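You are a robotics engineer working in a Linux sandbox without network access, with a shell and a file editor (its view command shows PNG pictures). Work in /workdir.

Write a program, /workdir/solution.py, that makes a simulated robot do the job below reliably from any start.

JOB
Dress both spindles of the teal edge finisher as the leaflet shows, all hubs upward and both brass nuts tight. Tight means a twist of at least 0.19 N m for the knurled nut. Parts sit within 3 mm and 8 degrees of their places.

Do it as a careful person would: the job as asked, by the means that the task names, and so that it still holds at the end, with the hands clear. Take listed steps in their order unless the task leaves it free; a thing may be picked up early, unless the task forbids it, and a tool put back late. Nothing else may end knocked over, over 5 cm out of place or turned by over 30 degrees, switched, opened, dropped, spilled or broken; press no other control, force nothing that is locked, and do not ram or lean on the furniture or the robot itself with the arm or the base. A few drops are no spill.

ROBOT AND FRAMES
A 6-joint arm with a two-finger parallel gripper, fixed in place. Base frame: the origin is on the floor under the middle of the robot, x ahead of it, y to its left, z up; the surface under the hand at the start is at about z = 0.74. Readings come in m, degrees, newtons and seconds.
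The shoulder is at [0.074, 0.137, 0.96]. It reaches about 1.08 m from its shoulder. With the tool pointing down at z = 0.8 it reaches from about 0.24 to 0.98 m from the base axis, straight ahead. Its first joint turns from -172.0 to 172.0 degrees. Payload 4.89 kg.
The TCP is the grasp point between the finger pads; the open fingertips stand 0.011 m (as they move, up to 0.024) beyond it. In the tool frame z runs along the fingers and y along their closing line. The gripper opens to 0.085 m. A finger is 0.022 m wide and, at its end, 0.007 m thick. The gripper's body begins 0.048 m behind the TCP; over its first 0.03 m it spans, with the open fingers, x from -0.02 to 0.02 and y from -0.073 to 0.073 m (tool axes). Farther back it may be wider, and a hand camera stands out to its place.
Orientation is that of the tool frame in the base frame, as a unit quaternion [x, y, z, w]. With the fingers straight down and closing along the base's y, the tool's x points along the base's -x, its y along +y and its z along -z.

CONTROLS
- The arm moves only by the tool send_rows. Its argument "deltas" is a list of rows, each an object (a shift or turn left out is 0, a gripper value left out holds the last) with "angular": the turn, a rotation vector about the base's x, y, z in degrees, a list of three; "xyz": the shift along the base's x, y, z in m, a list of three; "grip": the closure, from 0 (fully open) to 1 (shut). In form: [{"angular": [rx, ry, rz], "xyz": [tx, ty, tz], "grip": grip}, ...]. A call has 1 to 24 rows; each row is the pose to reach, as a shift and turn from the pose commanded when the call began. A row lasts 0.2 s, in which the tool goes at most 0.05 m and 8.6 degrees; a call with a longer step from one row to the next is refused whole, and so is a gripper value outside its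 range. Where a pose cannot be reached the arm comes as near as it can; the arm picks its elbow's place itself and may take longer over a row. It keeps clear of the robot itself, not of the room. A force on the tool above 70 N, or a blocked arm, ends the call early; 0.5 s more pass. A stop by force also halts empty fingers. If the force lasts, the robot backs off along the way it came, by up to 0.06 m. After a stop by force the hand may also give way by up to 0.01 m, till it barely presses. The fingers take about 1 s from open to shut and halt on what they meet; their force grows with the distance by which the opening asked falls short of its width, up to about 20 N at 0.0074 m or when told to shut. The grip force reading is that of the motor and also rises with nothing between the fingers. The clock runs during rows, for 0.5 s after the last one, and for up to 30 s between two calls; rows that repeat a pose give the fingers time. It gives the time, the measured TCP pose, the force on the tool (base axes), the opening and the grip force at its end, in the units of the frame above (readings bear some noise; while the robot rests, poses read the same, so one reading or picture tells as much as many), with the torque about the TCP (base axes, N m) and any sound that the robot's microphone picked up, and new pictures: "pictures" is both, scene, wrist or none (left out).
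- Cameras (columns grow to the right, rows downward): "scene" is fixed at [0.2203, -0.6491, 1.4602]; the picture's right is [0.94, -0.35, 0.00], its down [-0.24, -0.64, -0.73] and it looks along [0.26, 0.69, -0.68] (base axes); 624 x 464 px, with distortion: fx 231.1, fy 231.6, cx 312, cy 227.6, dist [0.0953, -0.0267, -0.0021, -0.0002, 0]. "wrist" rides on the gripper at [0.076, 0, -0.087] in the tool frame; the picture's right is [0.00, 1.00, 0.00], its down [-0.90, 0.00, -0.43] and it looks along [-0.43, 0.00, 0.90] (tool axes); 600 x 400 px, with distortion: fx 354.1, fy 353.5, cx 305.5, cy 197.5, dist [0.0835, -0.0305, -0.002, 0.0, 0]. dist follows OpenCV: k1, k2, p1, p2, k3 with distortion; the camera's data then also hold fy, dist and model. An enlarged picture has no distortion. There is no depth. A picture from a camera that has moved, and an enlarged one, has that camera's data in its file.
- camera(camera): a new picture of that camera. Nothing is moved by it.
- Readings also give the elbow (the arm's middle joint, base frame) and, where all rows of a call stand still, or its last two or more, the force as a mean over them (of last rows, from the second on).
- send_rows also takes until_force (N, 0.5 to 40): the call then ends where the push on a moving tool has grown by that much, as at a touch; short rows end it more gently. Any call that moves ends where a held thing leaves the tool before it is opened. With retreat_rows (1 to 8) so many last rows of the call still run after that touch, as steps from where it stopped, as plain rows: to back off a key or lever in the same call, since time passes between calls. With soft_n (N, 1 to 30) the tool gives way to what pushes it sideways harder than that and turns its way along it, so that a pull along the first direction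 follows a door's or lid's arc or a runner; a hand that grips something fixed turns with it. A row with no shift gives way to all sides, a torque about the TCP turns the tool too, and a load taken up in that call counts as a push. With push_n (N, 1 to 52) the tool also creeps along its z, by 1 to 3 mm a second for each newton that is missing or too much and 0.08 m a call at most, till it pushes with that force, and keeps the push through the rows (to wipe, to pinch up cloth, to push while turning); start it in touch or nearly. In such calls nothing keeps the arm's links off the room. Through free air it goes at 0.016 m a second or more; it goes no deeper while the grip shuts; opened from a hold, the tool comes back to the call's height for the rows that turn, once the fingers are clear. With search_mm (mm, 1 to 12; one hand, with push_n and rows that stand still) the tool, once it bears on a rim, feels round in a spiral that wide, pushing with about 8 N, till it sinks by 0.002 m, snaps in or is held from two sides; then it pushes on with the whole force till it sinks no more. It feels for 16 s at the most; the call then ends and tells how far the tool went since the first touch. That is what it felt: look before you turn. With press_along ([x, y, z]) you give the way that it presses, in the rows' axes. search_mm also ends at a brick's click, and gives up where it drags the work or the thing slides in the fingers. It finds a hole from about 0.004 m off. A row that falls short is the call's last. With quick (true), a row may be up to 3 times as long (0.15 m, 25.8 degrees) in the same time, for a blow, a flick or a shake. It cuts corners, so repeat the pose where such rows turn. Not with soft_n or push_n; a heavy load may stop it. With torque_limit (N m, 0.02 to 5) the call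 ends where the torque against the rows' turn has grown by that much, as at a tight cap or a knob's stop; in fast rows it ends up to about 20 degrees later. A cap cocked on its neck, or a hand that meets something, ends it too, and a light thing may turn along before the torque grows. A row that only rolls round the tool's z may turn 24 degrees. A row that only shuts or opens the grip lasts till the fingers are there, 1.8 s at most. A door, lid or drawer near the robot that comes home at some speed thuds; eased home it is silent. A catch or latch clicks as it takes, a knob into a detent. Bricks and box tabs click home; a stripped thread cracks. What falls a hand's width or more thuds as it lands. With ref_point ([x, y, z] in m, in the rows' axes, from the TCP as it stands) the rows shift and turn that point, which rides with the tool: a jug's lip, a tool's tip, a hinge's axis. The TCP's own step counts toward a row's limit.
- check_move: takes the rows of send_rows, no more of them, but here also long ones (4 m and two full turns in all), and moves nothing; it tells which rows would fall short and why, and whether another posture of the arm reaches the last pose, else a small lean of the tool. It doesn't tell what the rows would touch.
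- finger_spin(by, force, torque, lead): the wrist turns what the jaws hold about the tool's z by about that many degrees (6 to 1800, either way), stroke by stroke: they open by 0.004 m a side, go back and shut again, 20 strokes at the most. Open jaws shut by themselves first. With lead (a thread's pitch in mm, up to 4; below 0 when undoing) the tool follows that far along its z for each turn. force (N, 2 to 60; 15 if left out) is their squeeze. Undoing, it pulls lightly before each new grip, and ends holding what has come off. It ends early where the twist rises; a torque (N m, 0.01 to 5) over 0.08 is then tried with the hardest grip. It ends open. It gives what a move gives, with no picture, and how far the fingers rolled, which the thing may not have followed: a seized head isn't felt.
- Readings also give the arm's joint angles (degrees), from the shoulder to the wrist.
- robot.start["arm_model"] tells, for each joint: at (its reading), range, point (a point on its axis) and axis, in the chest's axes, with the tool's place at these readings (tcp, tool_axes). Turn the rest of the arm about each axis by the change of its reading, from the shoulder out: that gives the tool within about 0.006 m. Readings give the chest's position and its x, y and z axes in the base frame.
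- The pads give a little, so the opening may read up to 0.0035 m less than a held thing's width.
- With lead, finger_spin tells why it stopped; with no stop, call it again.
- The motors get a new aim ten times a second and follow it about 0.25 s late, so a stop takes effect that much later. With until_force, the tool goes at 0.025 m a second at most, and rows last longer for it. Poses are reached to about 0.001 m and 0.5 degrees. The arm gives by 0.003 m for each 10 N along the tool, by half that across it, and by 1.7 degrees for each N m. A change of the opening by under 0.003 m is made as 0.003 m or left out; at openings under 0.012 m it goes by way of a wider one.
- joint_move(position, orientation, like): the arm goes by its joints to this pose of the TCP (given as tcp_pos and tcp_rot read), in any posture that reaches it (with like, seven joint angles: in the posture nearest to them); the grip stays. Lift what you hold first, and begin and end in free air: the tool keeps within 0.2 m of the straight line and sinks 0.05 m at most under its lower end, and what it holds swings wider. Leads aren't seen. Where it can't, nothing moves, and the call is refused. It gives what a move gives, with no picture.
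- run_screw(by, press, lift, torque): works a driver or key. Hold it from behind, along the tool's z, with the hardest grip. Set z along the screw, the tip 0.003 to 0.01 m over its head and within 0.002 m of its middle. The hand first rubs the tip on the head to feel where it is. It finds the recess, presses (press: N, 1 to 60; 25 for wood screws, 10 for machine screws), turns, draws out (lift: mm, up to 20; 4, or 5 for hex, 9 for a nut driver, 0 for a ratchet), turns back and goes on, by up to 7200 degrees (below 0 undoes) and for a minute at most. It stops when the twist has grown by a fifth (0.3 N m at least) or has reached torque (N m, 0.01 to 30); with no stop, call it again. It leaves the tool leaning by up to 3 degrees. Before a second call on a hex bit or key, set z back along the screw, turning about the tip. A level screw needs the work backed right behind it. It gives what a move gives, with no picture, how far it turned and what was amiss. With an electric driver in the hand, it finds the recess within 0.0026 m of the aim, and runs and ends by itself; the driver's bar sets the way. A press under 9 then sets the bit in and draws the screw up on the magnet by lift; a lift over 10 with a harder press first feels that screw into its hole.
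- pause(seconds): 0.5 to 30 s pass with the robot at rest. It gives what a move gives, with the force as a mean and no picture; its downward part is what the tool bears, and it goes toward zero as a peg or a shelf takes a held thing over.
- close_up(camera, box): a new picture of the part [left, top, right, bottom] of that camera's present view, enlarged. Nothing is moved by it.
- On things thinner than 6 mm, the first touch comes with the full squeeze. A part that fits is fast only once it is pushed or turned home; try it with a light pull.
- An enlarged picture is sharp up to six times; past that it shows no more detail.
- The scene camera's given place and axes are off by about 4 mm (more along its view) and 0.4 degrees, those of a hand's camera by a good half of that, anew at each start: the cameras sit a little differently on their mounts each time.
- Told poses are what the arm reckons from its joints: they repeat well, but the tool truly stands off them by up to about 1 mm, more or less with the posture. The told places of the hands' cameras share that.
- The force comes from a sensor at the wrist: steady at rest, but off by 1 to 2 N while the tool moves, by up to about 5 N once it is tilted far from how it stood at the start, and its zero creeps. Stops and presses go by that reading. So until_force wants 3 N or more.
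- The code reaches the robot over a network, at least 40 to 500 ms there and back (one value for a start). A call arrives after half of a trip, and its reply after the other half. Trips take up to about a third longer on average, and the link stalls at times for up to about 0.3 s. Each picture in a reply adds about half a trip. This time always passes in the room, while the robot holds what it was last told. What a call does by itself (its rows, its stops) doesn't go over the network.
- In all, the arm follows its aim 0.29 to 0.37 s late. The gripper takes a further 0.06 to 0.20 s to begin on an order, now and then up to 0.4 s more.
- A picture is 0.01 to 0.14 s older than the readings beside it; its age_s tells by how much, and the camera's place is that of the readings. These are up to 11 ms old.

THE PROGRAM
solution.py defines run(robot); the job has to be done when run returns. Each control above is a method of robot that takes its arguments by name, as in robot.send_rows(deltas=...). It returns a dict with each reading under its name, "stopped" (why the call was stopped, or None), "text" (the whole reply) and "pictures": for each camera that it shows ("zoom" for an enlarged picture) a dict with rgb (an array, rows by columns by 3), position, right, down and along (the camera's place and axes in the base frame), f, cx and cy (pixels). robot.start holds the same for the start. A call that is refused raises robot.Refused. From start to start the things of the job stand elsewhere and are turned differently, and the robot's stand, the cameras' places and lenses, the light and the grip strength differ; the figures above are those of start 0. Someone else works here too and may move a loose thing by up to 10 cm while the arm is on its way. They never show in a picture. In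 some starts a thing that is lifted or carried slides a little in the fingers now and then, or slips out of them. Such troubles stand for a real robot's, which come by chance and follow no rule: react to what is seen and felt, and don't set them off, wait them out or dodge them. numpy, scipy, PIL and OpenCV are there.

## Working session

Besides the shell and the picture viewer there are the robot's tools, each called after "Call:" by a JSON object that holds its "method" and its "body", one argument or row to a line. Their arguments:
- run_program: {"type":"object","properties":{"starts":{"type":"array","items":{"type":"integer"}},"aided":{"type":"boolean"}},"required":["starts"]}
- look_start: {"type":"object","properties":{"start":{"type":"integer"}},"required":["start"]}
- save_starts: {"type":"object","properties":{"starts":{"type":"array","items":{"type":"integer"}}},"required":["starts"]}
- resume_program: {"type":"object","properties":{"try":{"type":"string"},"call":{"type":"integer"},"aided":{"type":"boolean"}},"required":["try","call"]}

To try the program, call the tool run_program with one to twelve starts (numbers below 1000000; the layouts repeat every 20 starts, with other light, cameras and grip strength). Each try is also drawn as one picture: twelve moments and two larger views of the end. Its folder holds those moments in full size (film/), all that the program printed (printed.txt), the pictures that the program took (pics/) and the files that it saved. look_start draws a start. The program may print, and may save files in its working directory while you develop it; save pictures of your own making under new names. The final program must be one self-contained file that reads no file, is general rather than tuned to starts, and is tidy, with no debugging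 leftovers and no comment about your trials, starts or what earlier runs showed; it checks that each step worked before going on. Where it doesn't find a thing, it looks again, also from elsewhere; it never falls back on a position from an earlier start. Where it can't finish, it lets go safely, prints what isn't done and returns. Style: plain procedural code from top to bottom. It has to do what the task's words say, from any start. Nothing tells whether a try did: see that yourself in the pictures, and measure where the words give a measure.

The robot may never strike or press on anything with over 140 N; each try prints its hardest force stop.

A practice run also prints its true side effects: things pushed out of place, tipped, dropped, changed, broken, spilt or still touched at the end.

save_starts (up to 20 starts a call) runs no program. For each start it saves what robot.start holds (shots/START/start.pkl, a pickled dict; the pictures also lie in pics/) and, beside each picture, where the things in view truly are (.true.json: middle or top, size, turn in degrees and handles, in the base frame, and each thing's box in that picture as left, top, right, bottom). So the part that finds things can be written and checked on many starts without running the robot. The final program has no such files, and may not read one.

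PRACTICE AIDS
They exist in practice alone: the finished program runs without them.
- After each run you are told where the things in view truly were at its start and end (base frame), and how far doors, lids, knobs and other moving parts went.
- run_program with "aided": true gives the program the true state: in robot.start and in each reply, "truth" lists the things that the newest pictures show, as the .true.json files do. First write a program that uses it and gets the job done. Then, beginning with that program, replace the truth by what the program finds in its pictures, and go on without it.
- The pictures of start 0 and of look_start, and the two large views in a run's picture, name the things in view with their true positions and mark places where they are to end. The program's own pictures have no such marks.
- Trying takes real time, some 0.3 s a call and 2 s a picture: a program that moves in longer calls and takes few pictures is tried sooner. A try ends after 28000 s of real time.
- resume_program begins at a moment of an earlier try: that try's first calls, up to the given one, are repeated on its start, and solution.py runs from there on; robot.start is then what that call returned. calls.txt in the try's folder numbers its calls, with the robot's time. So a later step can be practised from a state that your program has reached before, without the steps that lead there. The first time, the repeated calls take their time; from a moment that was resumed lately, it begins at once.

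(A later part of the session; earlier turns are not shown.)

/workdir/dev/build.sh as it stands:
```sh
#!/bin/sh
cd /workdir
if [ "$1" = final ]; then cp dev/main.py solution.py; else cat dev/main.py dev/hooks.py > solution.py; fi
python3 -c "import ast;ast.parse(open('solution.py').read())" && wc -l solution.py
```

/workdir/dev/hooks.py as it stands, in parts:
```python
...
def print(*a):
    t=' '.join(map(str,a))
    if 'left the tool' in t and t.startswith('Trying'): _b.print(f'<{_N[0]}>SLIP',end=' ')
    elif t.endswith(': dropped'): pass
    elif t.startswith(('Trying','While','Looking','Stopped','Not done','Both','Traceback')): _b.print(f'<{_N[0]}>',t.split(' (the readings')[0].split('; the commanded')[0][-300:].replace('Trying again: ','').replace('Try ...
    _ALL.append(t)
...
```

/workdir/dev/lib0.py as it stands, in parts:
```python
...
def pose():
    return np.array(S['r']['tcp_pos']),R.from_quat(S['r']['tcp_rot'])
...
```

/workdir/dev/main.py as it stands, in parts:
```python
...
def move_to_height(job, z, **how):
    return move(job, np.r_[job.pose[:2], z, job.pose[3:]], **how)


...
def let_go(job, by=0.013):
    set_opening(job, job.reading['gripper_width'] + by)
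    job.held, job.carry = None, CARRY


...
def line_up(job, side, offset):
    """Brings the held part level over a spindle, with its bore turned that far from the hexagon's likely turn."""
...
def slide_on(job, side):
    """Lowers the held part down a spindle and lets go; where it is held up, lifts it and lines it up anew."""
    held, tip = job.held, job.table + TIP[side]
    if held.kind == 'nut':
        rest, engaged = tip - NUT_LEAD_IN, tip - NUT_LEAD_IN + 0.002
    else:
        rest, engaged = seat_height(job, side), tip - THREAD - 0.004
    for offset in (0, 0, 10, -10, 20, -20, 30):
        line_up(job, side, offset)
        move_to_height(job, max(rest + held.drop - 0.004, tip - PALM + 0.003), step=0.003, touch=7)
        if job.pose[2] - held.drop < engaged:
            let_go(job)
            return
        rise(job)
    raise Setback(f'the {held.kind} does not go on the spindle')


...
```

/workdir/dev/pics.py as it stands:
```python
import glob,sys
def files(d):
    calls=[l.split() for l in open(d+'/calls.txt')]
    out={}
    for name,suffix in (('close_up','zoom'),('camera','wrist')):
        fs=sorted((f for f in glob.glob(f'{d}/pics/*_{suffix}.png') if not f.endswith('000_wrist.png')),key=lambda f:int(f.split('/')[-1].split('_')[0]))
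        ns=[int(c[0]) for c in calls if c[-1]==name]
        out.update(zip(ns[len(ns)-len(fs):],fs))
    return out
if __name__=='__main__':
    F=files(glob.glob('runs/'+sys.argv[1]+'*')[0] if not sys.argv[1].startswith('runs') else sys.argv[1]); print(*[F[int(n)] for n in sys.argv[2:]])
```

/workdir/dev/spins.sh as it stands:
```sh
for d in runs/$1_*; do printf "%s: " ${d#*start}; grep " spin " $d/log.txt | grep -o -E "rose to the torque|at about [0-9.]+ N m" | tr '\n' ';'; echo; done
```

Call:
{"method": "resume_program", "body": {
  "try": "053_start9301",
  "call": 333
}}

```text
start 9301: the program ran to its end; ended at 876 s after 2 calls; force stops 0; side effects: fin nut is still touched; picture: runs/056_start9301/film.png
truly, at the start (base frame, m): steel flange middle [0.544, 0.061, 0.747], turned 3.0 degrees; bristle wheel middle [0.694, 0.087, 0.755], turned -20.0 degrees; grooved burnisher middle [0.584, 0.305, 0.754], turned -106.0 degrees; steel flange middle [0.47, -0.588, 0.747], turned 153.0 degrees; cotton wheel middle [0.859, -0.47, 0.754], turned -92.0 degrees; felt wheel middle [0.382, -0.141, 0.753], turned 101.0 degrees; spacer middle [0.845, -0.33, 0.746], turned -22.0 degrees; knurled nut middle [0.362, 0.109, 0.748], turned -161.0 degrees; knurled nut middle [0.522, -0.5, 0.748], turned 139.0 degrees; leaflet middle [0.904, 0.18, 0.873], turned -92.0 degrees
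truly, at the end (base frame, m): bristle wheel middle [0.617, -0.075, 0.831], turned -30.0 degrees; grooved burnisher middle [0.617, -0.075, 0.86], turned -150.0 degrees; cotton wheel middle [0.617, -0.225, 0.83], turned -90.0 degrees; felt wheel middle [0.617, -0.226, 0.857], turned 90.0 degrees; spacer middle [0.617, -0.225, 0.876], turned -30.0 degrees; knurled nut middle [0.617, -0.225, 0.943], turned -107.0 degrees; knurled nut middle [0.617, -0.075, 0.882], turned -176.0 degrees
start 872.2 [0.6165, -0.2247, 0.9174] F [1.1, 0.3, 2.0] T [-0.13, 0.18, 0.03] w 0.034 stopped in row 18: the force on the tool changed by as much as was asked; the commanded pose now lies on the row's line, as far along as the tool got
guarded 874.1 [0.6167, -0.2249, 0.9296] F [1.0, 0.6, 0.0] T [-0.11, 0.14, 0.01] w 0.034 None
fast 875.6 [0.6167, -0.2249, 0.9616] F [0.7, 0.4, 0.0] T [-0.08, 0.09, 0.01] w 0.034 None
```

```bash
cd /workdir; cat > solution.py <<'E'
def show(tag, r):
    print(tag, r['t'], r['tcp_pos'], 'F', r['contact_force'], 'T', r['wrist_torque'], 'w', r['gripper_width'], r['stopped'])
def run(robot):
    show('start', robot.start)
    show('fast', robot.send_rows(deltas=[{'xyz': [0, 0, z]} for z in (0.022, 0.044, 0.044)]))
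    show('pause', robot.pause(seconds=0.5))
E
```

```text
(no output)
```

Call:
{"method": "resume_program", "body": {
  "try": "053_start9301",
  "call": 333
}}

```text
start 9301: the program ran to its end; ended at 875 s after 2 calls; force stops 0; side effects: none; picture: runs/057_start9301/film.png
truly, at the start (base frame, m): steel flange middle [0.544, 0.061, 0.747], turned 3.0 degrees; bristle wheel middle [0.694, 0.087, 0.755], turned -20.0 degrees; grooved burnisher middle [0.584, 0.305, 0.754], turned -106.0 degrees; steel flange middle [0.47, -0.588, 0.747], turned 153.0 degrees; cotton wheel middle [0.859, -0.47, 0.754], turned -92.0 degrees; felt wheel middle [0.382, -0.141, 0.753], turned 101.0 degrees; spacer middle [0.845, -0.33, 0.746], turned -22.0 degrees; knurled nut middle [0.362, 0.109, 0.748], turned -161.0 degrees; knurled nut middle [0.522, -0.5, 0.748], turned 139.0 degrees; leaflet middle [0.904, 0.18, 0.873], turned -92.0 degrees
truly, at the end (base frame, m): bristle wheel middle [0.617, -0.075, 0.831], turned -30.0 degrees; grooved burnisher middle [0.617, -0.075, 0.86], turned -150.0 degrees; cotton wheel middle [0.617, -0.225, 0.83], turned -90.0 degrees; felt wheel middle [0.617, -0.226, 0.857], turned 90.0 degrees; spacer middle [0.617, -0.225, 0.876], turned -30.0 degrees; knurled nut middle [0.617, -0.225, 0.9], turned -105.0 degrees; knurled nut middle [0.617, -0.075, 0.882], turned -176.0 degrees
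start 872.2 [0.6165, -0.2247, 0.9174] F [1.1, 0.3, 2.0] T [-0.13, 0.18, 0.03] w 0.034 stopped in row 18: the force on the tool changed by as much as was asked; the commanded pose now lies on the row's line, as far along as the tool got
fast 873.4 [0.6164, -0.2249, 0.962] F [1.0, 0.9, 0.7] T [-0.13, 0.15, 0.01] w 0.0 stopped in row 3: the held thing left the tool; the commanded pose is now the measured one
pause 874.7 [0.6163, -0.225, 0.962] F [1.3, 1.0, 0.9] T [-0.15, 0.19, 0.02] w 0.0 None
```

```bash
cd /workdir; cp dev/main_v10.py solution.py; cmp solution.py dev/main.py && echo restored
```

```text
restored
```

```bash
cd /workdir; python3 - <<'E'
s=open('dev/main.py').read()
old='''    """Lowers the held part down a spindle and lets go; where it is held up, lifts it and lines it up anew."""'''
new='''    """Lowers the held part down a spindle and lets go; where it is held up, eases it off and lines it up anew."""'''
assert s.count(old)==1; s=s.replace(old,new)
old='''        if job.pose[2] - held.drop < engaged:
            let_go(job)
            return
'''
new='''        clear = max(job.pose[2], tip + held.drop) + 0.006
        if job.pose[2] - held.drop < engaged or not move_to_height(job, clear, step=0.003, touch=15):
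            let_go(job)  # it is home, or the spindle has hold of it
            return
'''
assert s.count(old)==1; s=s.replace(old,new)
open('dev/main.py','w').write(s)
# stress build: first attempt of every part is made to count as held up
t=s.replace("for offset in (0, 0, 10, -10, 20, -20, 30):\n        line_up(job, side, offset)","for offset in (29, 0, 0, 10, -10, 20, -20, 30):\n        line_up(job, side, offset)")
t=t.replace("if job.pose[2] - held.drop < engaged or not","if (job.pose[2] - held.drop < engaged and not (offset == 29 and held.kind == 'nut')) or not")
assert t!=s and '(29, 0' in t and 'offset == 29' in t
open('solution.py','w').write(t+open('dev/hooks.py').read())
E
diff dev/main_v10.py dev/main.py; awk 'length>120' dev/main.py | wc -l
```

```text
1134c1134
<     """Lowers the held part down a spindle and lets go; where it is held up, lifts it and lines it up anew."""
---
>     """Lowers the held part down a spindle and lets go; where it is held up, eases it off and lines it up anew."""
1143,1144c1143,1145
<         if job.pose[2] - held.drop < engaged:
<             let_go(job)
---
>         clear = max(job.pose[2], tip + held.drop) + 0.006
>         if job.pose[2] - held.drop < engaged or not move_to_height(job, clear, step=0.003, touch=15):
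>             let_go(job)  # it is home, or the spindle has hold of it
0
```

Call:
{"method": "run_program", "body": {
  "starts": [10001,10026,10053,10078],
  "aided": false
}}

```text
start 10001: the program ran to its end; ended at 1305 s after 440 calls; force stops 0; side effects: none; picture: runs/058_start10001/film.png
truly, at the start (base frame, m): steel flange middle [0.544, 0.061, 0.747], turned 3.0 degrees; bristle wheel middle [0.694, 0.087, 0.755], turned -20.0 degrees; grooved burnisher middle [0.584, 0.305, 0.754], turned -106.0 degrees; steel flange middle [0.47, -0.588, 0.747], turned 153.0 degrees; cotton wheel middle [0.859, -0.47, 0.754], turned -92.0 degrees; felt wheel middle [0.382, -0.141, 0.753], turned 101.0 degrees; spacer middle [0.845, -0.33, 0.746], turned -22.0 degrees; knurled nut middle [0.362, 0.109, 0.748], turned -161.0 degrees; knurled nut middle [0.522, -0.5, 0.748], turned 139.0 degrees
truly, at the end (base frame, m): bristle wheel middle [0.617, -0.075, 0.831], turned -30.0 degrees; grooved burnisher middle [0.617, -0.075, 0.86], turned -150.0 degrees; cotton wheel middle [0.617, -0.226, 0.83], turned -90.0 degrees; felt wheel middle [0.617, -0.225, 0.857], turned 90.0 degrees; spacer middle [0.617, -0.226, 0.876], turned -30.0 degrees; knurled nut middle [0.617, -0.075, 0.882], turned -178.0 degrees; knurled nut middle [0.617, -0.225, 0.891], turned -54.0 degrees
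<113>SLIP <354>SLIP <440> Both spindles are dressed and both nuts are tight.

start 10026: the program ran to its end; ended at 991 s after 327 calls; force stops 0; side effects: none; picture: runs/058_start10026/film.png
truly, at the start (base frame, m): steel flange middle [0.643, -0.08, 0.747], turned -24.0 degrees; bristle wheel middle [0.865, 0.102, 0.755], turned 28.0 degrees; grooved burnisher middle [0.702, 0.122, 0.754], turned 145.0 degrees; steel flange middle [0.983, -0.215, 0.747], turned 140.0 degrees; cotton wheel middle [0.705, -0.518, 0.754], turned 160.0 degrees; felt wheel middle [0.637, -0.367, 0.753], turned 71.0 degrees; spacer middle [0.594, -0.21, 0.746], turned 38.0 degrees; knurled nut middle [0.833, 0.263, 0.748], turned -146.0 degrees; knurled nut middle [0.53, -0.388, 0.748], turned -62.0 degrees
truly, at the end (base frame, m): bristle wheel middle [0.767, -0.075, 0.831], turned 30.0 degrees; grooved burnisher middle [0.767, -0.075, 0.86], turned 150.0 degrees; cotton wheel middle [0.767, -0.225, 0.83], turned -150.0 degrees; felt wheel middle [0.767, -0.225, 0.857], turned 90.0 degrees; spacer middle [0.767, -0.225, 0.876], turned 30.0 degrees; knurled nut middle [0.767, -0.075, 0.882], turned -161.0 degrees; knurled nut middle [0.767, -0.225, 0.891], turned -31.0 degrees
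<327> Both spindles are dressed and both nuts are tight.

start 10053: the program ran to its end; ended at 948 s after 310 calls; force stops 0; side effects: none; picture: runs/058_start10053/film.png
truly, at the start (base frame, m): steel flange middle [0.867, 0.181, 0.747], turned -114.0 degrees; bristle wheel middle [0.806, 0.343, 0.755], turned 51.0 degrees; grooved burnisher middle [0.619, 0.385, 0.754], turned 159.0 degrees; steel flange middle [0.664, -0.225, 0.747], turned 51.0 degrees; cotton wheel middle [0.885, -0.011, 0.754], turned -166.0 degrees; felt wheel middle [0.544, -0.045, 0.753], turned 142.0 degrees; spacer middle [0.758, -0.264, 0.746], turned -106.0 degrees; knurled nut middle [0.592, 0.076, 0.748], turned -46.0 degrees; knurled nut middle [0.545, -0.198, 0.748], turned -175.0 degrees
truly, at the end (base frame, m): bristle wheel middle [0.717, 0.075, 0.831], turned 30.0 degrees; grooved burnisher middle [0.717, 0.075, 0.86], turned 150.0 degrees; cotton wheel middle [0.717, -0.075, 0.83], turned -150.0 degrees; felt wheel middle [0.717, -0.076, 0.857], turned 150.0 degrees; spacer middle [0.717, -0.075, 0.876], turned -90.0 degrees; knurled nut middle [0.717, 0.075, 0.882], turned -43.0 degrees; knurled nut middle [0.717, -0.075, 0.89], turned -159.0 degrees
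<310> Both spindles are dressed and both nuts are tight.

start 10078: the program ran to its end; ended at 1577 s after 576 calls; force stops 0; side effects: none; picture: runs/058_start10078/film.png
truly, at the start (base frame, m): steel flange middle [0.531, -0.055, 0.747], turned 23.0 degrees; bristle wheel middle [0.591, 0.293, 0.755], turned -144.0 degrees; grooved burnisher middle [0.795, -0.017, 0.754], turned -175.0 degrees; steel flange middle [0.495, 0.126, 0.747], turned -64.0 degrees; cotton wheel middle [0.493, -0.222, 0.754], turned -158.0 degrees; felt wheel middle [0.787, -0.15, 0.753], turned 3.0 degrees; spacer middle [0.635, -0.379, 0.746], turned 53.0 degrees; knurled nut middle [0.7, 0.327, 0.748], turned -92.0 degrees; knurled nut middle [0.882, -0.073, 0.748], turned -158.0 degrees
truly, at the end (base frame, m): bristle wheel middle [0.667, 0.075, 0.831], turned -150.0 degrees; grooved burnisher middle [0.667, 0.075, 0.86], turned -150.0 degrees; cotton wheel middle [0.667, -0.075, 0.83], turned -150.0 degrees; felt wheel middle [0.667, -0.075, 0.857], turned 30.0 degrees; spacer middle [0.667, -0.075, 0.876], turned 91.0 degrees; knurled nut middle [0.667, -0.075, 0.891], turned 98.0 degrees; knurled nut middle [0.667, 0.075, 0.882], turned -139.0 degrees
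<56>SLIP <152>SLIP <224>SLIP <414>SLIP <453>SLIP <576> Both spindles are dressed and both nuts are tight.
```

```bash
cd /workdir; cp dev/main_v10.py solution.py; for d in runs/058_*; do echo "== $d"; python3 - $d <<'E'
import sys,re
L=open(sys.argv[1]+'/log.txt').read().split('\n')
cur=None; out=[]
for l in L:
    if l.startswith('====='): cur=l.split(' t ')[0][6:]; out.append([cur]); 
    m=re.search(r'p=\[([^\]]*)\] F=\[([^\]]*)\].* w=([\d.]+) g=([\d.]+) (.*)',l)
    if m and cur:
        z=float(m[1].split(',')[2]); fz=float(m[2].split(',')[2])
        if z>0.81 and float(m[4])>20 and float(m[3])>0.01: out[-1].append(f"{z:.3f}{'T' if 'TOUCH' in m[5] else ''}{'L' if 'left the' in m[5] else ''}({fz:.0f})")
for o in out: print(' '.join(o))
E
done; sh dev/spins.sh 058 2>/dev/null | tail -12 | cut -c1-200
```

```text
== runs/058_start10001
flange left 0.899T(0) 0.924(-1) 0.894(0) 0.843(-0)
flange right 0.907T(1) 0.932(-1) 0.893(-0) 0.851(0)
bristle wheel left 0.913T(1) 0.937(-1) 0.893(0) 0.859T(1)
burnisher left 0.903T(1) 0.928(-1) 0.893(0) 0.879T(1)
cotton wheel right 0.919T(1) 0.943(-0) 0.894(-0) 0.857T(0)
felt wheel right 0.919T(1) 0.944(-1) 0.893(-0) 0.884T(1)
spacer right 0.904T(1) 0.928(0) 0.896(4) 0.895(9)
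nut left 0.910T(0) 0.920(-1) 0.910T(1)
nut right 0.918T(1) 0.929(-1) 0.918T(0)
== runs/058_start10026
flange left 0.899T(1) 0.924(-1) 0.894(-0) 0.843(-1)
flange right 0.907T(1) 0.932(-1) 0.892(-1) 0.852(-1)
bristle wheel left 0.912T(0) 0.938(-1) 0.893(-0) 0.858T(1)
burnisher left 0.903T(0) 0.929(-1) 0.893(0) 0.879T(1)
cotton wheel right 0.918T(1) 0.943(-1) 0.893(-0) 0.856T(1)
felt wheel right 0.916T(1) 0.940(-1) 0.893(-0) 0.882T(1)
spacer right 0.903T(0) 0.927(-1) 0.895(2) 0.895(9)
nut left 0.910T(1) 0.921(-1) 0.910T(1)
nut right 0.918T(1) 0.928(-1) 0.918T(1)
== runs/058_start10053
flange left 0.899T(0) 0.924(-1) 0.894(-0) 0.844(0)
flange right 0.907T(1) 0.931(-1) 0.893(-0) 0.852(-0)
bristle wheel left 0.912T(1) 0.938(-1) 0.893(0) 0.858T(0)
burnisher left 0.903T(0) 0.928(-0) 0.894(0) 0.879T(0)
cotton wheel right 0.919T(1) 0.943(-1) 0.894(0) 0.856T(1)
felt wheel right 0.918T(1) 0.942(-1) 0.894(0) 0.883T(0)
spacer right 0.904T(1) 0.928(-1) 0.895(3) 0.895(9)
nut left 0.909T(0) 0.921(-1) 0.909T(0)
nut right 0.919T(0) 0.930(-1) 0.919T(1)
== runs/058_start10078
flange left 0.900T(1) 0.924(-1) 0.893(0) 0.843(-0)
flange right 0.908T(1) 0.932(-1) 0.893(-0) 0.851(-1)
bristle wheel left 0.913T(2) 0.937(-1) 0.893(0) 0.862T(1)
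burnisher left 0.904T(2) 0.928(-0) 0.893(0) 0.879T(1)
cotton wheel right 0.918T(1) 0.943(-0) 0.894(0) 0.856T(1)
felt wheel right 0.917T(2) 0.942(-0) 0.893(1) 0.883T(1)
spacer right 0.904T(1) 0.928(0) 0.897T(2)
nut left 0.910T(1) 0.922(-0) 0.910T(1)
nut right 0.918T(1) 0.929(-0) 0.918T(1)
10001: rose to the torque;rose to the torque;
10026: rose to the torque;rose to the torque;
10053: rose to the torque;rose to the torque;
10078: rose to the torque;rose to the torque;
```

```bash
cd /workdir; sh dev/build.sh final; cp dev/main.py dev/main_v11.py; diff dev/main_v10.py solution.py; grep -nE "open\(|pickle|truth|import os|_N\b" solution.py
```

```text
1252 solution.py
1134c1134
<     """Lowers the held part down a spindle and lets go; where it is held up, lifts it and lines it up anew."""
---
>     """Lowers the held part down a spindle and lets go; where it is held up, eases it off and lines it up anew."""
1143,1144c1143,1145
<         if job.pose[2] - held.drop < engaged:
<             let_go(job)
---
>         clear = max(job.pose[2], tip + held.drop) + 0.006
>         if job.pose[2] - held.drop < engaged or not move_to_height(job, clear, step=0.003, touch=15):
>             let_go(job)  # it is home, or the spindle has hold of it
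```

Call:
{"method": "run_program", "body": {
  "starts": [11000,11021,11042,11063,11084,11105,11126,11147,11168,11189,11210,11231],
  "aided": false
}}

```text
start 11000: the program ran to its end; ended at 1084 s after 355 calls; force stops 0; side effects: none; picture: runs/059_start11000/film.png
truly, at the start (base frame, m): steel flange middle [0.669, 0.329, 0.747], turned 99.0 degrees; bristle wheel middle [0.793, 0.29, 0.755], turned 97.0 degrees; grooved burnisher middle [0.508, 0.22, 0.754], turned -126.0 degrees; steel flange middle [0.862, 0.05, 0.747], turned 63.0 degrees; cotton wheel middle [0.509, -0.079, 0.754], turned 144.0 degrees; felt wheel middle [0.64, -0.257, 0.753], turned 19.0 degrees; spacer middle [0.839, -0.142, 0.746], turned -151.0 degrees; knurled nut middle [0.774, 0.468, 0.748], turned -72.0 degrees; knurled nut middle [0.57, 0.051, 0.748], turned 68.0 degrees
truly, at the end (base frame, m): bristle wheel middle [0.717, 0.125, 0.831], turned 89.0 degrees; grooved burnisher middle [0.717, 0.125, 0.86], turned -150.0 degrees; cotton wheel middle [0.717, -0.025, 0.83], turned 150.0 degrees; felt wheel middle [0.717, -0.025, 0.857], turned 30.0 degrees; spacer middle [0.717, -0.025, 0.876], turned -151.0 degrees; knurled nut middle [0.717, -0.025, 0.891], turned -100.0 degrees; knurled nut middle [0.717, 0.125, 0.882], turned 85.0 degrees
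Trying again: the hand met something on its way down
Trying again: stopped in row 8: the held thing left the tool; the commanded pose is now the measured one
Trying again: stopped in row 7: the held thing left the tool; the commanded pose is now the measured one
Both spindles are dressed and both nuts are tight.

start 11021: the program ran to its end; ended at 865 s after 274 calls; force stops 0; side effects: none; picture: runs/059_start11021/film.png
truly, at the start (base frame, m): steel flange middle [0.544, 0.062, 0.747], turned 3.0 degrees; bristle wheel middle [0.694, 0.087, 0.755], turned -19.0 degrees; grooved burnisher middle [0.584, 0.305, 0.754], turned -106.0 degrees; steel flange middle [0.47, -0.588, 0.747], turned 153.0 degrees; cotton wheel middle [0.859, -0.47, 0.754], turned -92.0 degrees; felt wheel middle [0.382, -0.141, 0.753], turned 101.0 degrees; spacer middle [0.845, -0.329, 0.746], turned -21.0 degrees; knurled nut middle [0.362, 0.109, 0.748], turned -161.0 degrees; knurled nut middle [0.522, -0.5, 0.748], turned 139.0 degrees; leaflet middle [0.903, 0.181, 0.873], turned -92.0 degrees
truly, at the end (base frame, m): bristle wheel middle [0.617, -0.075, 0.831], turned -31.0 degrees; grooved burnisher middle [0.617, -0.075, 0.86], turned -150.0 degrees; cotton wheel middle [0.617, -0.225, 0.83], turned -90.0 degrees; felt wheel middle [0.617, -0.225, 0.857], turned 90.0 degrees; spacer middle [0.617, -0.225, 0.876], turned -30.0 degrees; knurled nut middle [0.617, -0.075, 0.882], turned -177.0 degrees; knurled nut middle [0.617, -0.225, 0.891], turned 173.0 degrees
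Both spindles are dressed and both nuts are tight.

start 11042: the program ran to its end; ended at 847 s after 262 calls; force stops 0; side effects: none; picture: runs/059_start11042/film.png
truly, at the start (base frame, m): steel flange middle [0.575, -0.056, 0.747], turned 68.0 degrees; bristle wheel middle [0.786, 0.361, 0.755], turned 129.0 degrees; grooved burnisher middle [0.517, 0.087, 0.754], turned -159.0 degrees; steel flange middle [0.903, -0.027, 0.747], turned 87.0 degrees; cotton wheel middle [0.665, -0.432, 0.754], turned 64.0 degrees; felt wheel middle [0.866, -0.194, 0.753], turned -97.0 degrees; spacer middle [0.675, -0.262, 0.746], turned 176.0 degrees; knurled nut middle [0.624, 0.242, 0.748], turned 33.0 degrees; knurled nut middle [0.661, -0.187, 0.748], turned 173.0 degrees
truly, at the end (base frame, m): bristle wheel middle [0.717, 0.075, 0.831], turned 90.0 degrees; grooved burnisher middle [0.717, 0.075, 0.86], turned -150.0 degrees; cotton wheel middle [0.717, -0.075, 0.83], turned 90.0 degrees; felt wheel middle [0.717, -0.075, 0.857], turned -90.0 degrees; spacer middle [0.717, -0.075, 0.876], turned -149.0 degrees; knurled nut middle [0.717, -0.075, 0.891], turned 11.0 degrees; knurled nut middle [0.717, 0.075, 0.882], turned 131.0 degrees
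Both spindles are dressed and both nuts are tight.

start 11063: the program ran to its end; ended at 842 s after 279 calls; force stops 0; side effects: none; picture: runs/059_start11063/film.png
truly, at the start (base frame, m): steel flange middle [0.666, 0.318, 0.747], turned -108.0 degrees; bristle wheel middle [0.785, 0.298, 0.755], turned -163.0 degrees; grooved burnisher middle [0.604, 0.152, 0.754], turned 39.0 degrees; steel flange middle [0.538, -0.311, 0.747], turned 62.0 degrees; cotton wheel middle [0.763, -0.287, 0.754], turned -15.0 degrees; felt wheel middle [0.93, -0.043, 0.753], turned 32.0 degrees; spacer middle [0.549, -0.18, 0.746], turned -146.0 degrees; knurled nut middle [0.801, 0.196, 0.748], turned 12.0 degrees; knurled nut middle [0.621, -0.144, 0.748], turned 138.0 degrees
truly, at the end (base frame, m): bristle wheel middle [0.767, 0.025, 0.831], turned 150.0 degrees; grooved burnisher middle [0.767, 0.025, 0.86], turned 30.0 degrees; cotton wheel middle [0.767, -0.125, 0.83], turned -30.0 degrees; felt wheel middle [0.767, -0.126, 0.857], turned 30.0 degrees; spacer middle [0.767, -0.125, 0.876], turned -151.0 degrees; knurled nut middle [0.767, -0.125, 0.891], turned -2.0 degrees; knurled nut middle [0.767, 0.025, 0.882], turned 166.0 degrees
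Trying again: the burnisher is not between the fingers
Both spindles are dressed and both nuts are tight.

start 11084: the program ran to its end; ended at 897 s after 274 calls; force stops 0; side effects: none; picture: runs/059_start11084/film.png
truly, at the start (base frame, m): steel flange middle [0.853, 0.038, 0.747], turned -133.0 degrees; bristle wheel middle [0.508, 0.051, 0.755], turned -110.0 degrees; grooved burnisher middle [0.721, 0.368, 0.754], turned 173.0 degrees; steel flange middle [0.557, -0.08, 0.747], turned -66.0 degrees; cotton wheel middle [0.827, -0.467, 0.754], turned -38.0 degrees; felt wheel middle [0.872, -0.137, 0.753], turned 179.0 degrees; spacer middle [0.512, -0.323, 0.746], turned -79.0 degrees; knurled nut middle [0.635, 0.227, 0.748], turned -114.0 degrees; knurled nut middle [0.598, -0.17, 0.748], turned -164.0 degrees
truly, at the end (base frame, m): bristle wheel middle [0.717, 0.075, 0.831], turned -90.0 degrees; grooved burnisher middle [0.717, 0.075, 0.86], turned 150.0 degrees; cotton wheel middle [0.717, -0.075, 0.83], turned -30.0 degrees; felt wheel middle [0.717, -0.075, 0.857], turned -150.0 degrees; spacer middle [0.717, -0.075, 0.876], turned -30.0 degrees; knurled nut middle [0.717, -0.075, 0.891], turned -134.0 degrees; knurled nut middle [0.717, 0.075, 0.882], turned -130.0 degrees
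Both spindles are dressed and both nuts are tight.

start 11105: the program ran to its end; ended at 843 s after 256 calls; force stops 0; side effects: none; picture: runs/059_start11105/film.png
truly, at the start (base frame, m): steel flange middle [0.564, -0.042, 0.747], turned -102.0 degrees; bristle wheel middle [0.635, 0.374, 0.755], turned -43.0 degrees; grooved burnisher middle [0.589, 0.085, 0.754], turned -46.0 degrees; steel flange middle [0.918, -0.014, 0.747], turned -45.0 degrees; cotton wheel middle [0.571, -0.189, 0.754], turned 97.0 degrees; felt wheel middle [0.881, -0.208, 0.753], turned -14.0 degrees; spacer middle [0.609, -0.429, 0.746], turned -163.0 degrees; knurled nut middle [0.767, 0.444, 0.748], turned -168.0 degrees; knurled nut middle [0.699, -0.267, 0.748], turned 121.0 degrees
truly, at the end (base frame, m): bristle wheel middle [0.767, 0.075, 0.831], turned -90.0 degrees; grooved burnisher middle [0.767, 0.075, 0.86], turned -30.0 degrees; cotton wheel middle [0.767, -0.076, 0.83], turned 90.0 degrees; felt wheel middle [0.767, -0.075, 0.857], turned -30.0 degrees; spacer middle [0.767, -0.076, 0.876], turned -150.0 degrees; knurled nut middle [0.767, -0.075, 0.891], turned 156.0 degrees; knurled nut middle [0.767, 0.075, 0.882], turned 152.0 degrees
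Both spindles are dressed and both nuts are tight.

start 11126: the program ran to its end; ended at 952 s after 317 calls; force stops 0; side effects: none; picture: runs/059_start11126/film.png
truly, at the start (base frame, m): steel flange middle [0.643, -0.081, 0.747], turned -24.0 degrees; bristle wheel middle [0.865, 0.101, 0.755], turned 28.0 degrees; grooved burnisher middle [0.702, 0.121, 0.754], turned 145.0 degrees; steel flange middle [0.983, -0.216, 0.747], turned 140.0 degrees; cotton wheel middle [0.705, -0.518, 0.754], turned 160.0 degrees; felt wheel middle [0.637, -0.367, 0.753], turned 71.0 degrees; spacer middle [0.594, -0.211, 0.746], turned 38.0 degrees; knurled nut middle [0.833, 0.263, 0.748], turned -146.0 degrees; knurled nut middle [0.53, -0.388, 0.748], turned -62.0 degrees
truly, at the end (base frame, m): bristle wheel middle [0.767, -0.076, 0.831], turned 30.0 degrees; grooved burnisher middle [0.767, -0.075, 0.86], turned 150.0 degrees; cotton wheel middle [0.767, -0.225, 0.83], turned -150.0 degrees; felt wheel middle [0.767, -0.226, 0.857], turned 90.0 degrees; spacer middle [0.767, -0.226, 0.876], turned 30.0 degrees; knurled nut middle [0.767, -0.075, 0.882], turned -160.0 degrees; knurled nut middle [0.767, -0.225, 0.891], turned -34.0 degrees
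Trying again: stopped in row 8: the held thing left the tool; the commanded pose is now the measured one
Both spindles are dressed and both nuts are tight.

start 11147: the program ran to its end; ended at 2405 s after 907 calls; force stops 0; side effects: none; picture: runs/059_start11147/film.png
truly, at the start (base frame, m): steel flange middle [0.818, 0.384, 0.747], turned 138.0 degrees; bristle wheel middle [0.792, 0.26, 0.755], turned -33.0 degrees; grooved burnisher middle [0.643, 0.17, 0.754], turned 122.0 degrees; steel flange middle [0.653, 0.026, 0.747], turned 125.0 degrees; cotton wheel middle [0.957, -0.488, 0.754], turned 90.0 degrees; felt wheel middle [0.99, -0.177, 0.753], turned 34.0 degrees; spacer middle [0.734, -0.511, 0.746], turned 66.0 degrees; knurled nut middle [0.785, 0.146, 0.748], turned 171.0 degrees; knurled nut middle [0.909, -0.08, 0.748], turned -82.0 degrees
truly, at the end (base frame, m): bristle wheel middle [0.817, 0.025, 0.831], turned -30.0 degrees; grooved burnisher middle [0.817, 0.025, 0.86], turned 90.0 degrees; cotton wheel middle [0.817, -0.125, 0.83], turned 90.0 degrees; felt wheel middle [0.817, -0.125, 0.857], turned 30.0 degrees; spacer middle [0.817, -0.126, 0.876], turned 90.0 degrees; knurled nut middle [0.817, 0.025, 0.882], turned -123.0 degrees
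Trying again: the hand met something on its way down
Trying again: stopped in row 4: the held thing left the tool; the commanded pose is now the measured one
Trying again: stopped in row 4: the held thing left the tool; the commanded pose is now the measured one
Trying again: stopped in row 4: the held thing left the tool; the commanded pose is now the measured one
Trying again: the nut could not be taken where it lay
Trying again: the nut could not be taken where it lay
Trying again: the nut could not be taken where it lay
Trying again: no nut is to be seen
Trying again: the nut could not be taken where it lay
Trying again: the nut could not be taken where it lay
Trying again: no nut is to be seen
Stopped: the nut could not be fitted on the right spindle
Not done: nut (right)

start 11168: the program ran to its end; ended at 949 s after 315 calls; force stops 0; side effects: none; picture: runs/059_start11168/film.png
truly, at the start (base frame, m): steel flange middle [0.798, 0.188, 0.747], turned 94.0 degrees; bristle wheel middle [0.603, 0.019, 0.755], turned -61.0 degrees; grooved burnisher middle [0.772, 0.315, 0.754], turned -44.0 degrees; steel flange middle [0.911, -0.525, 0.747], turned -11.0 degrees; cotton wheel middle [0.963, -0.325, 0.754], turned -59.0 degrees; felt wheel middle [0.569, -0.405, 0.753], turned 118.0 degrees; spacer middle [0.763, -0.374, 0.746], turned 87.0 degrees; knurled nut middle [0.701, -0.175, 0.748], turned -68.0 degrees; knurled nut middle [0.706, -0.251, 0.748], turned 137.0 degrees
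truly, at the end (base frame, m): bristle wheel middle [0.817, -0.025, 0.831], turned -90.0 degrees; grooved burnisher middle [0.817, -0.025, 0.86], turned -90.0 degrees; cotton wheel middle [0.817, -0.175, 0.83], turned -30.0 degrees; felt wheel middle [0.817, -0.176, 0.857], turned 150.0 degrees; spacer middle [0.817, -0.175, 0.876], turned 89.0 degrees; knurled nut middle [0.817, -0.175, 0.891], turned -50.0 degrees; knurled nut middle [0.817, -0.025, 0.882], turned 157.0 degrees; leaflet middle [1.007, 0.139, 0.873], turned -82.0 degrees
Trying again: the flange is not between the fingers
Both spindles are dressed and both nuts are tight.

start 11189: the program ran to its end; ended at 898 s after 297 calls; force stops 0; side effects: none; picture: runs/059_start11189/film.png
truly, at the start (base frame, m): steel flange middle [0.586, -0.079, 0.747], turned 6.0 degrees; bristle wheel middle [0.589, 0.106, 0.755], turned 162.0 degrees; grooved burnisher middle [0.71, 0.09, 0.754], turned -39.0 degrees; steel flange middle [0.582, -0.438, 0.747], turned -97.0 degrees; cotton wheel middle [0.587, -0.209, 0.754], turned -9.0 degrees; felt wheel middle [0.779, -0.593, 0.753], turned 110.0 degrees; spacer middle [0.52, -0.355, 0.746], turned -162.0 degrees; knurled nut middle [0.719, 0.178, 0.748], turned 51.0 degrees; knurled nut middle [0.8, -0.327, 0.748], turned -83.0 degrees
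truly, at the end (base frame, m): bristle wheel middle [0.717, -0.075, 0.831], turned 149.0 degrees; grooved burnisher middle [0.717, -0.075, 0.86], turned -30.0 degrees; cotton wheel middle [0.717, -0.225, 0.83], turned -30.0 degrees; felt wheel middle [0.717, -0.225, 0.857], turned 150.0 degrees; spacer middle [0.717, -0.225, 0.876], turned -150.0 degrees; knurled nut middle [0.717, -0.225, 0.891], turned 27.0 degrees; knurled nut middle [0.717, -0.075, 0.882], turned -68.0 degrees
Trying again: the cotton wheel is not between the fingers
Both spindles are dressed and both nuts are tight.

start 11210: the program ran to its end; ended at 1020 s after 344 calls; force stops 0; side effects: none; picture: runs/059_start11210/film.png
truly, at the start (base frame, m): steel flange middle [0.589, 0.325, 0.747], turned 151.0 degrees; bristle wheel middle [0.58, 0.1, 0.755], turned -97.0 degrees; grooved burnisher middle [0.665, 0.454, 0.754], turned -37.0 degrees; steel flange middle [0.598, -0.122, 0.747], turned 172.0 degrees; cotton wheel middle [0.696, -0.485, 0.754], turned -92.0 degrees; felt wheel middle [0.687, -0.294, 0.753], turned -97.0 degrees; spacer middle [0.57, -0.324, 0.746], turned 101.0 degrees; knurled nut middle [0.531, 0.22, 0.748], turned 48.0 degrees; knurled nut middle [0.583, -0.013, 0.748], turned -164.0 degrees
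truly, at the end (base frame, m): bristle wheel middle [0.717, 0.075, 0.831], turned -90.0 degrees; grooved burnisher middle [0.717, 0.075, 0.86], turned -90.0 degrees; cotton wheel middle [0.717, -0.075, 0.83], turned -90.0 degrees; felt wheel middle [0.717, -0.075, 0.857], turned -90.0 degrees; spacer middle [0.717, -0.075, 0.876], turned 150.0 degrees; knurled nut middle [0.717, 0.075, 0.882], turned 32.0 degrees; knurled nut middle [0.717, -0.075, 0.891], turned -164.0 degrees
Trying again: stopped in row 4: the held thing left the tool; the commanded pose is now the measured one
Trying again: stopped in row 7: the held thing left the tool; the commanded pose is now the measured one
Both spindles are dressed and both nuts are tight.

start 11231: the program ran to its end; ended at 1258 s after 369 calls; force stops 0; side effects: none; picture: runs/059_start11231/film.png
truly, at the start (base frame, m): steel flange middle [0.882, 0.302, 0.747], turned 141.0 degrees; bristle wheel middle [0.767, 0.247, 0.755], turned -107.0 degrees; grooved burnisher middle [0.57, -0.091, 0.754], turned 62.0 degrees; steel flange middle [0.704, -0.084, 0.747], turned 10.0 degrees; cotton wheel middle [0.923, -0.381, 0.754], turned -79.0 degrees; felt wheel middle [0.677, -0.346, 0.753], turned 47.0 degrees; spacer middle [0.648, -0.545, 0.746], turned -179.0 degrees; knurled nut middle [0.948, -0.103, 0.748], turned 6.0 degrees; knurled nut middle [0.72, -0.185, 0.748], turned -101.0 degrees
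truly, at the end (base frame, m): bristle wheel middle [0.817, -0.025, 0.831], turned -150.0 degrees; grooved burnisher middle [0.817, -0.025, 0.86], turned 90.0 degrees; cotton wheel middle [0.817, -0.175, 0.83], turned -90.0 degrees; felt wheel middle [0.817, -0.175, 0.857], turned 90.0 degrees; spacer middle [0.817, -0.175, 0.876], turned -150.0 degrees; knurled nut middle [0.817, -0.175, 0.891], turned 151.0 degrees; knurled nut middle [0.817, -0.025, 0.882], turned -97.0 degrees
Trying again: stopped in row 4: the held thing left the tool; the commanded pose is now the measured one
Trying again: stopped in row 18: the held thing left the tool; the commanded pose is now the measured one
Both spindles are dressed and both nuts are tight.
```

```bash
cd /workdir; d=runs/059_start11147; grep -n pause $d/calls.txt | tr '\n' ';'; echo; grep -n finger_spin $d/calls.txt| tr '\n' ';'; echo; ls $d $d/film; python3 - <<'E'
import sys; sys.path.insert(0,'dev')
from pics import files
F=files('runs/059_start11147')
print([(n,F[n].split('/')[-1][:-4]) for n in sorted(F) if n>330 and 'zoom' in F[n]])
E
```

```text
120:120 257.8 s pause;189:189 408.9 s pause;255:255 559.7 s pause;313:313 676.9 s pause;436:436 1139.5 s pause;450:450 1191.7 s pause;473:473 1272.1 s pause;655:655 1732.6 s pause;707:707 1879.0 s pause;757:757 2043.9 s pause;903:903 2399.5 s pause;
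408:408 954.8 s finger_spin;409:409 1020.0 s finger_spin;410:410 1056.1 s finger_spin;
runs/059_start11147:
calls.txt
film
film.png
pics
printed.txt
solution.py

runs/059_start11147/film:
00_0s.png
01_62s.png
02_117s.png
03_201s.png
04_322s.png
05_523s.png
06_727s.png
07_1020s.png
08_1272s.png
09_1587s.png
10_1982s.png
11_2405s.png
[(342, '388_zoom'), (344, '390_zoom'), (346, '392_zoom'), (351, '398_zoom'), (357, '404_zoom'), (365, '412_zoom'), (369, '416_zoom'), (374, '422_zoom'), (380, '428_zoom'), (388, '436_zoom'), (392, '440_zoom'), (397, '446_zoom'), (403, '452_zoom'), (414, '465_zoom'), (419, '470_zoom'), (421, '473_zoom'), (423, '475_zoom'), (431, '483_zoom'), (433, '485_zoom'), (435, '487_zoom'), (440, '493_zoom'), (445, '498_zoom'), (447, '500_zoom'), (449, '502_zoom'), (454, '507_zoom'), (459, '513_zoom'), (461, '515_zoom'), (463, '517_zoom'), (468, '522_zoom'), (470, '524_zoom'), (472, '526_zoom'), (477, '532_zoom'), (482, '537_zoom'), (484, '539_zoom'), (486, '541_zoom'), (511, '567_zoom'), (513, '569_zoom'), (515, '571_zoom'), (520, '576_zoom'), (522, '578_zoom'), (524, '580_zoom'), (529, '585_zoom'), (531, '587_zoom'), (533, '589_zoom'), (538, '595_zoom'), (540, '597_zoom'), (542, '599_zoom'), (547, '604_zoom'), (549, '606_zoom'), (551, '608_zoom'), (556, '613_zoom'), (558, '615_zoom'), (560, '618_zoom'), (565, '623_zoom'), (567, '625_zoom'), (569, '627_zoom'), (574, '632_zoom'), (576, '634_zoom'), (578, '636_zoom'), (583, '641_zoom'), (585, '643_zoom'), (587, '645_zoom'), (592, '651_zoom'), (594, '653_zoom'), (596, '655_zoom'), (601, '660_zoom'), (603, '662_zoom'), (605, '664_zoom'), (630, '690_zoom'), (632, '692_zoom'), (634, '694_zoom'), (659, '719_zoom'), (684, '745_zoom'), (686, '747_zoom'), (688, '749_zoom'), (693, '754_zoom'), (695, '756_zoom'), (697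, '758_zoom'), (702, '763_zoom'), (704, '765_zoom'), (706, '767_zoom'), (711, '773_zoom'), (716, '778_zoom'), (718, '780_zoom'), (720, '782_zoom'), (725, '787_zoom'), (727, '789_zoom'), (729, '791_zoom'), (734, '796_zoom'), (736, '798_zoom'), (738, '800_zoom'), (743, '805_zoom'), (745, '808_zoom'), (747, '810_zoom'), (752, '815_zoom'), (754, '817_zoom'), (756, '819_zoom'), (761, '824_zoom'), (786, '850_zoom'), (788, '852_zoom'), (790, '854_zoom'), (795, '859_zoom'), (797, '861_zoom'), (799, '863_zoom'), (804, '868_zoom'), (806, '870_zoom'), (808, '872_zoom'), (813, '877_zoom'), (815, '879_zoom'), (817, '881_zoom'), (822, '887_zoom'), (824, '889_zoom'), (826, '891_zoom'), (831, '896_zoom'), (833, '898_zoom'), (835, '900_zoom'), (840, '905_zoom'), (842, '907_zoom'), (844, '909_zoom'), (849, '914_zoom'), (851, '916_zoom'), (853, '918_zoom'), (858, '923_zoom'), (860, '925_zoom'), (862, '927_zoom'), (907, '973_zoom')]
```

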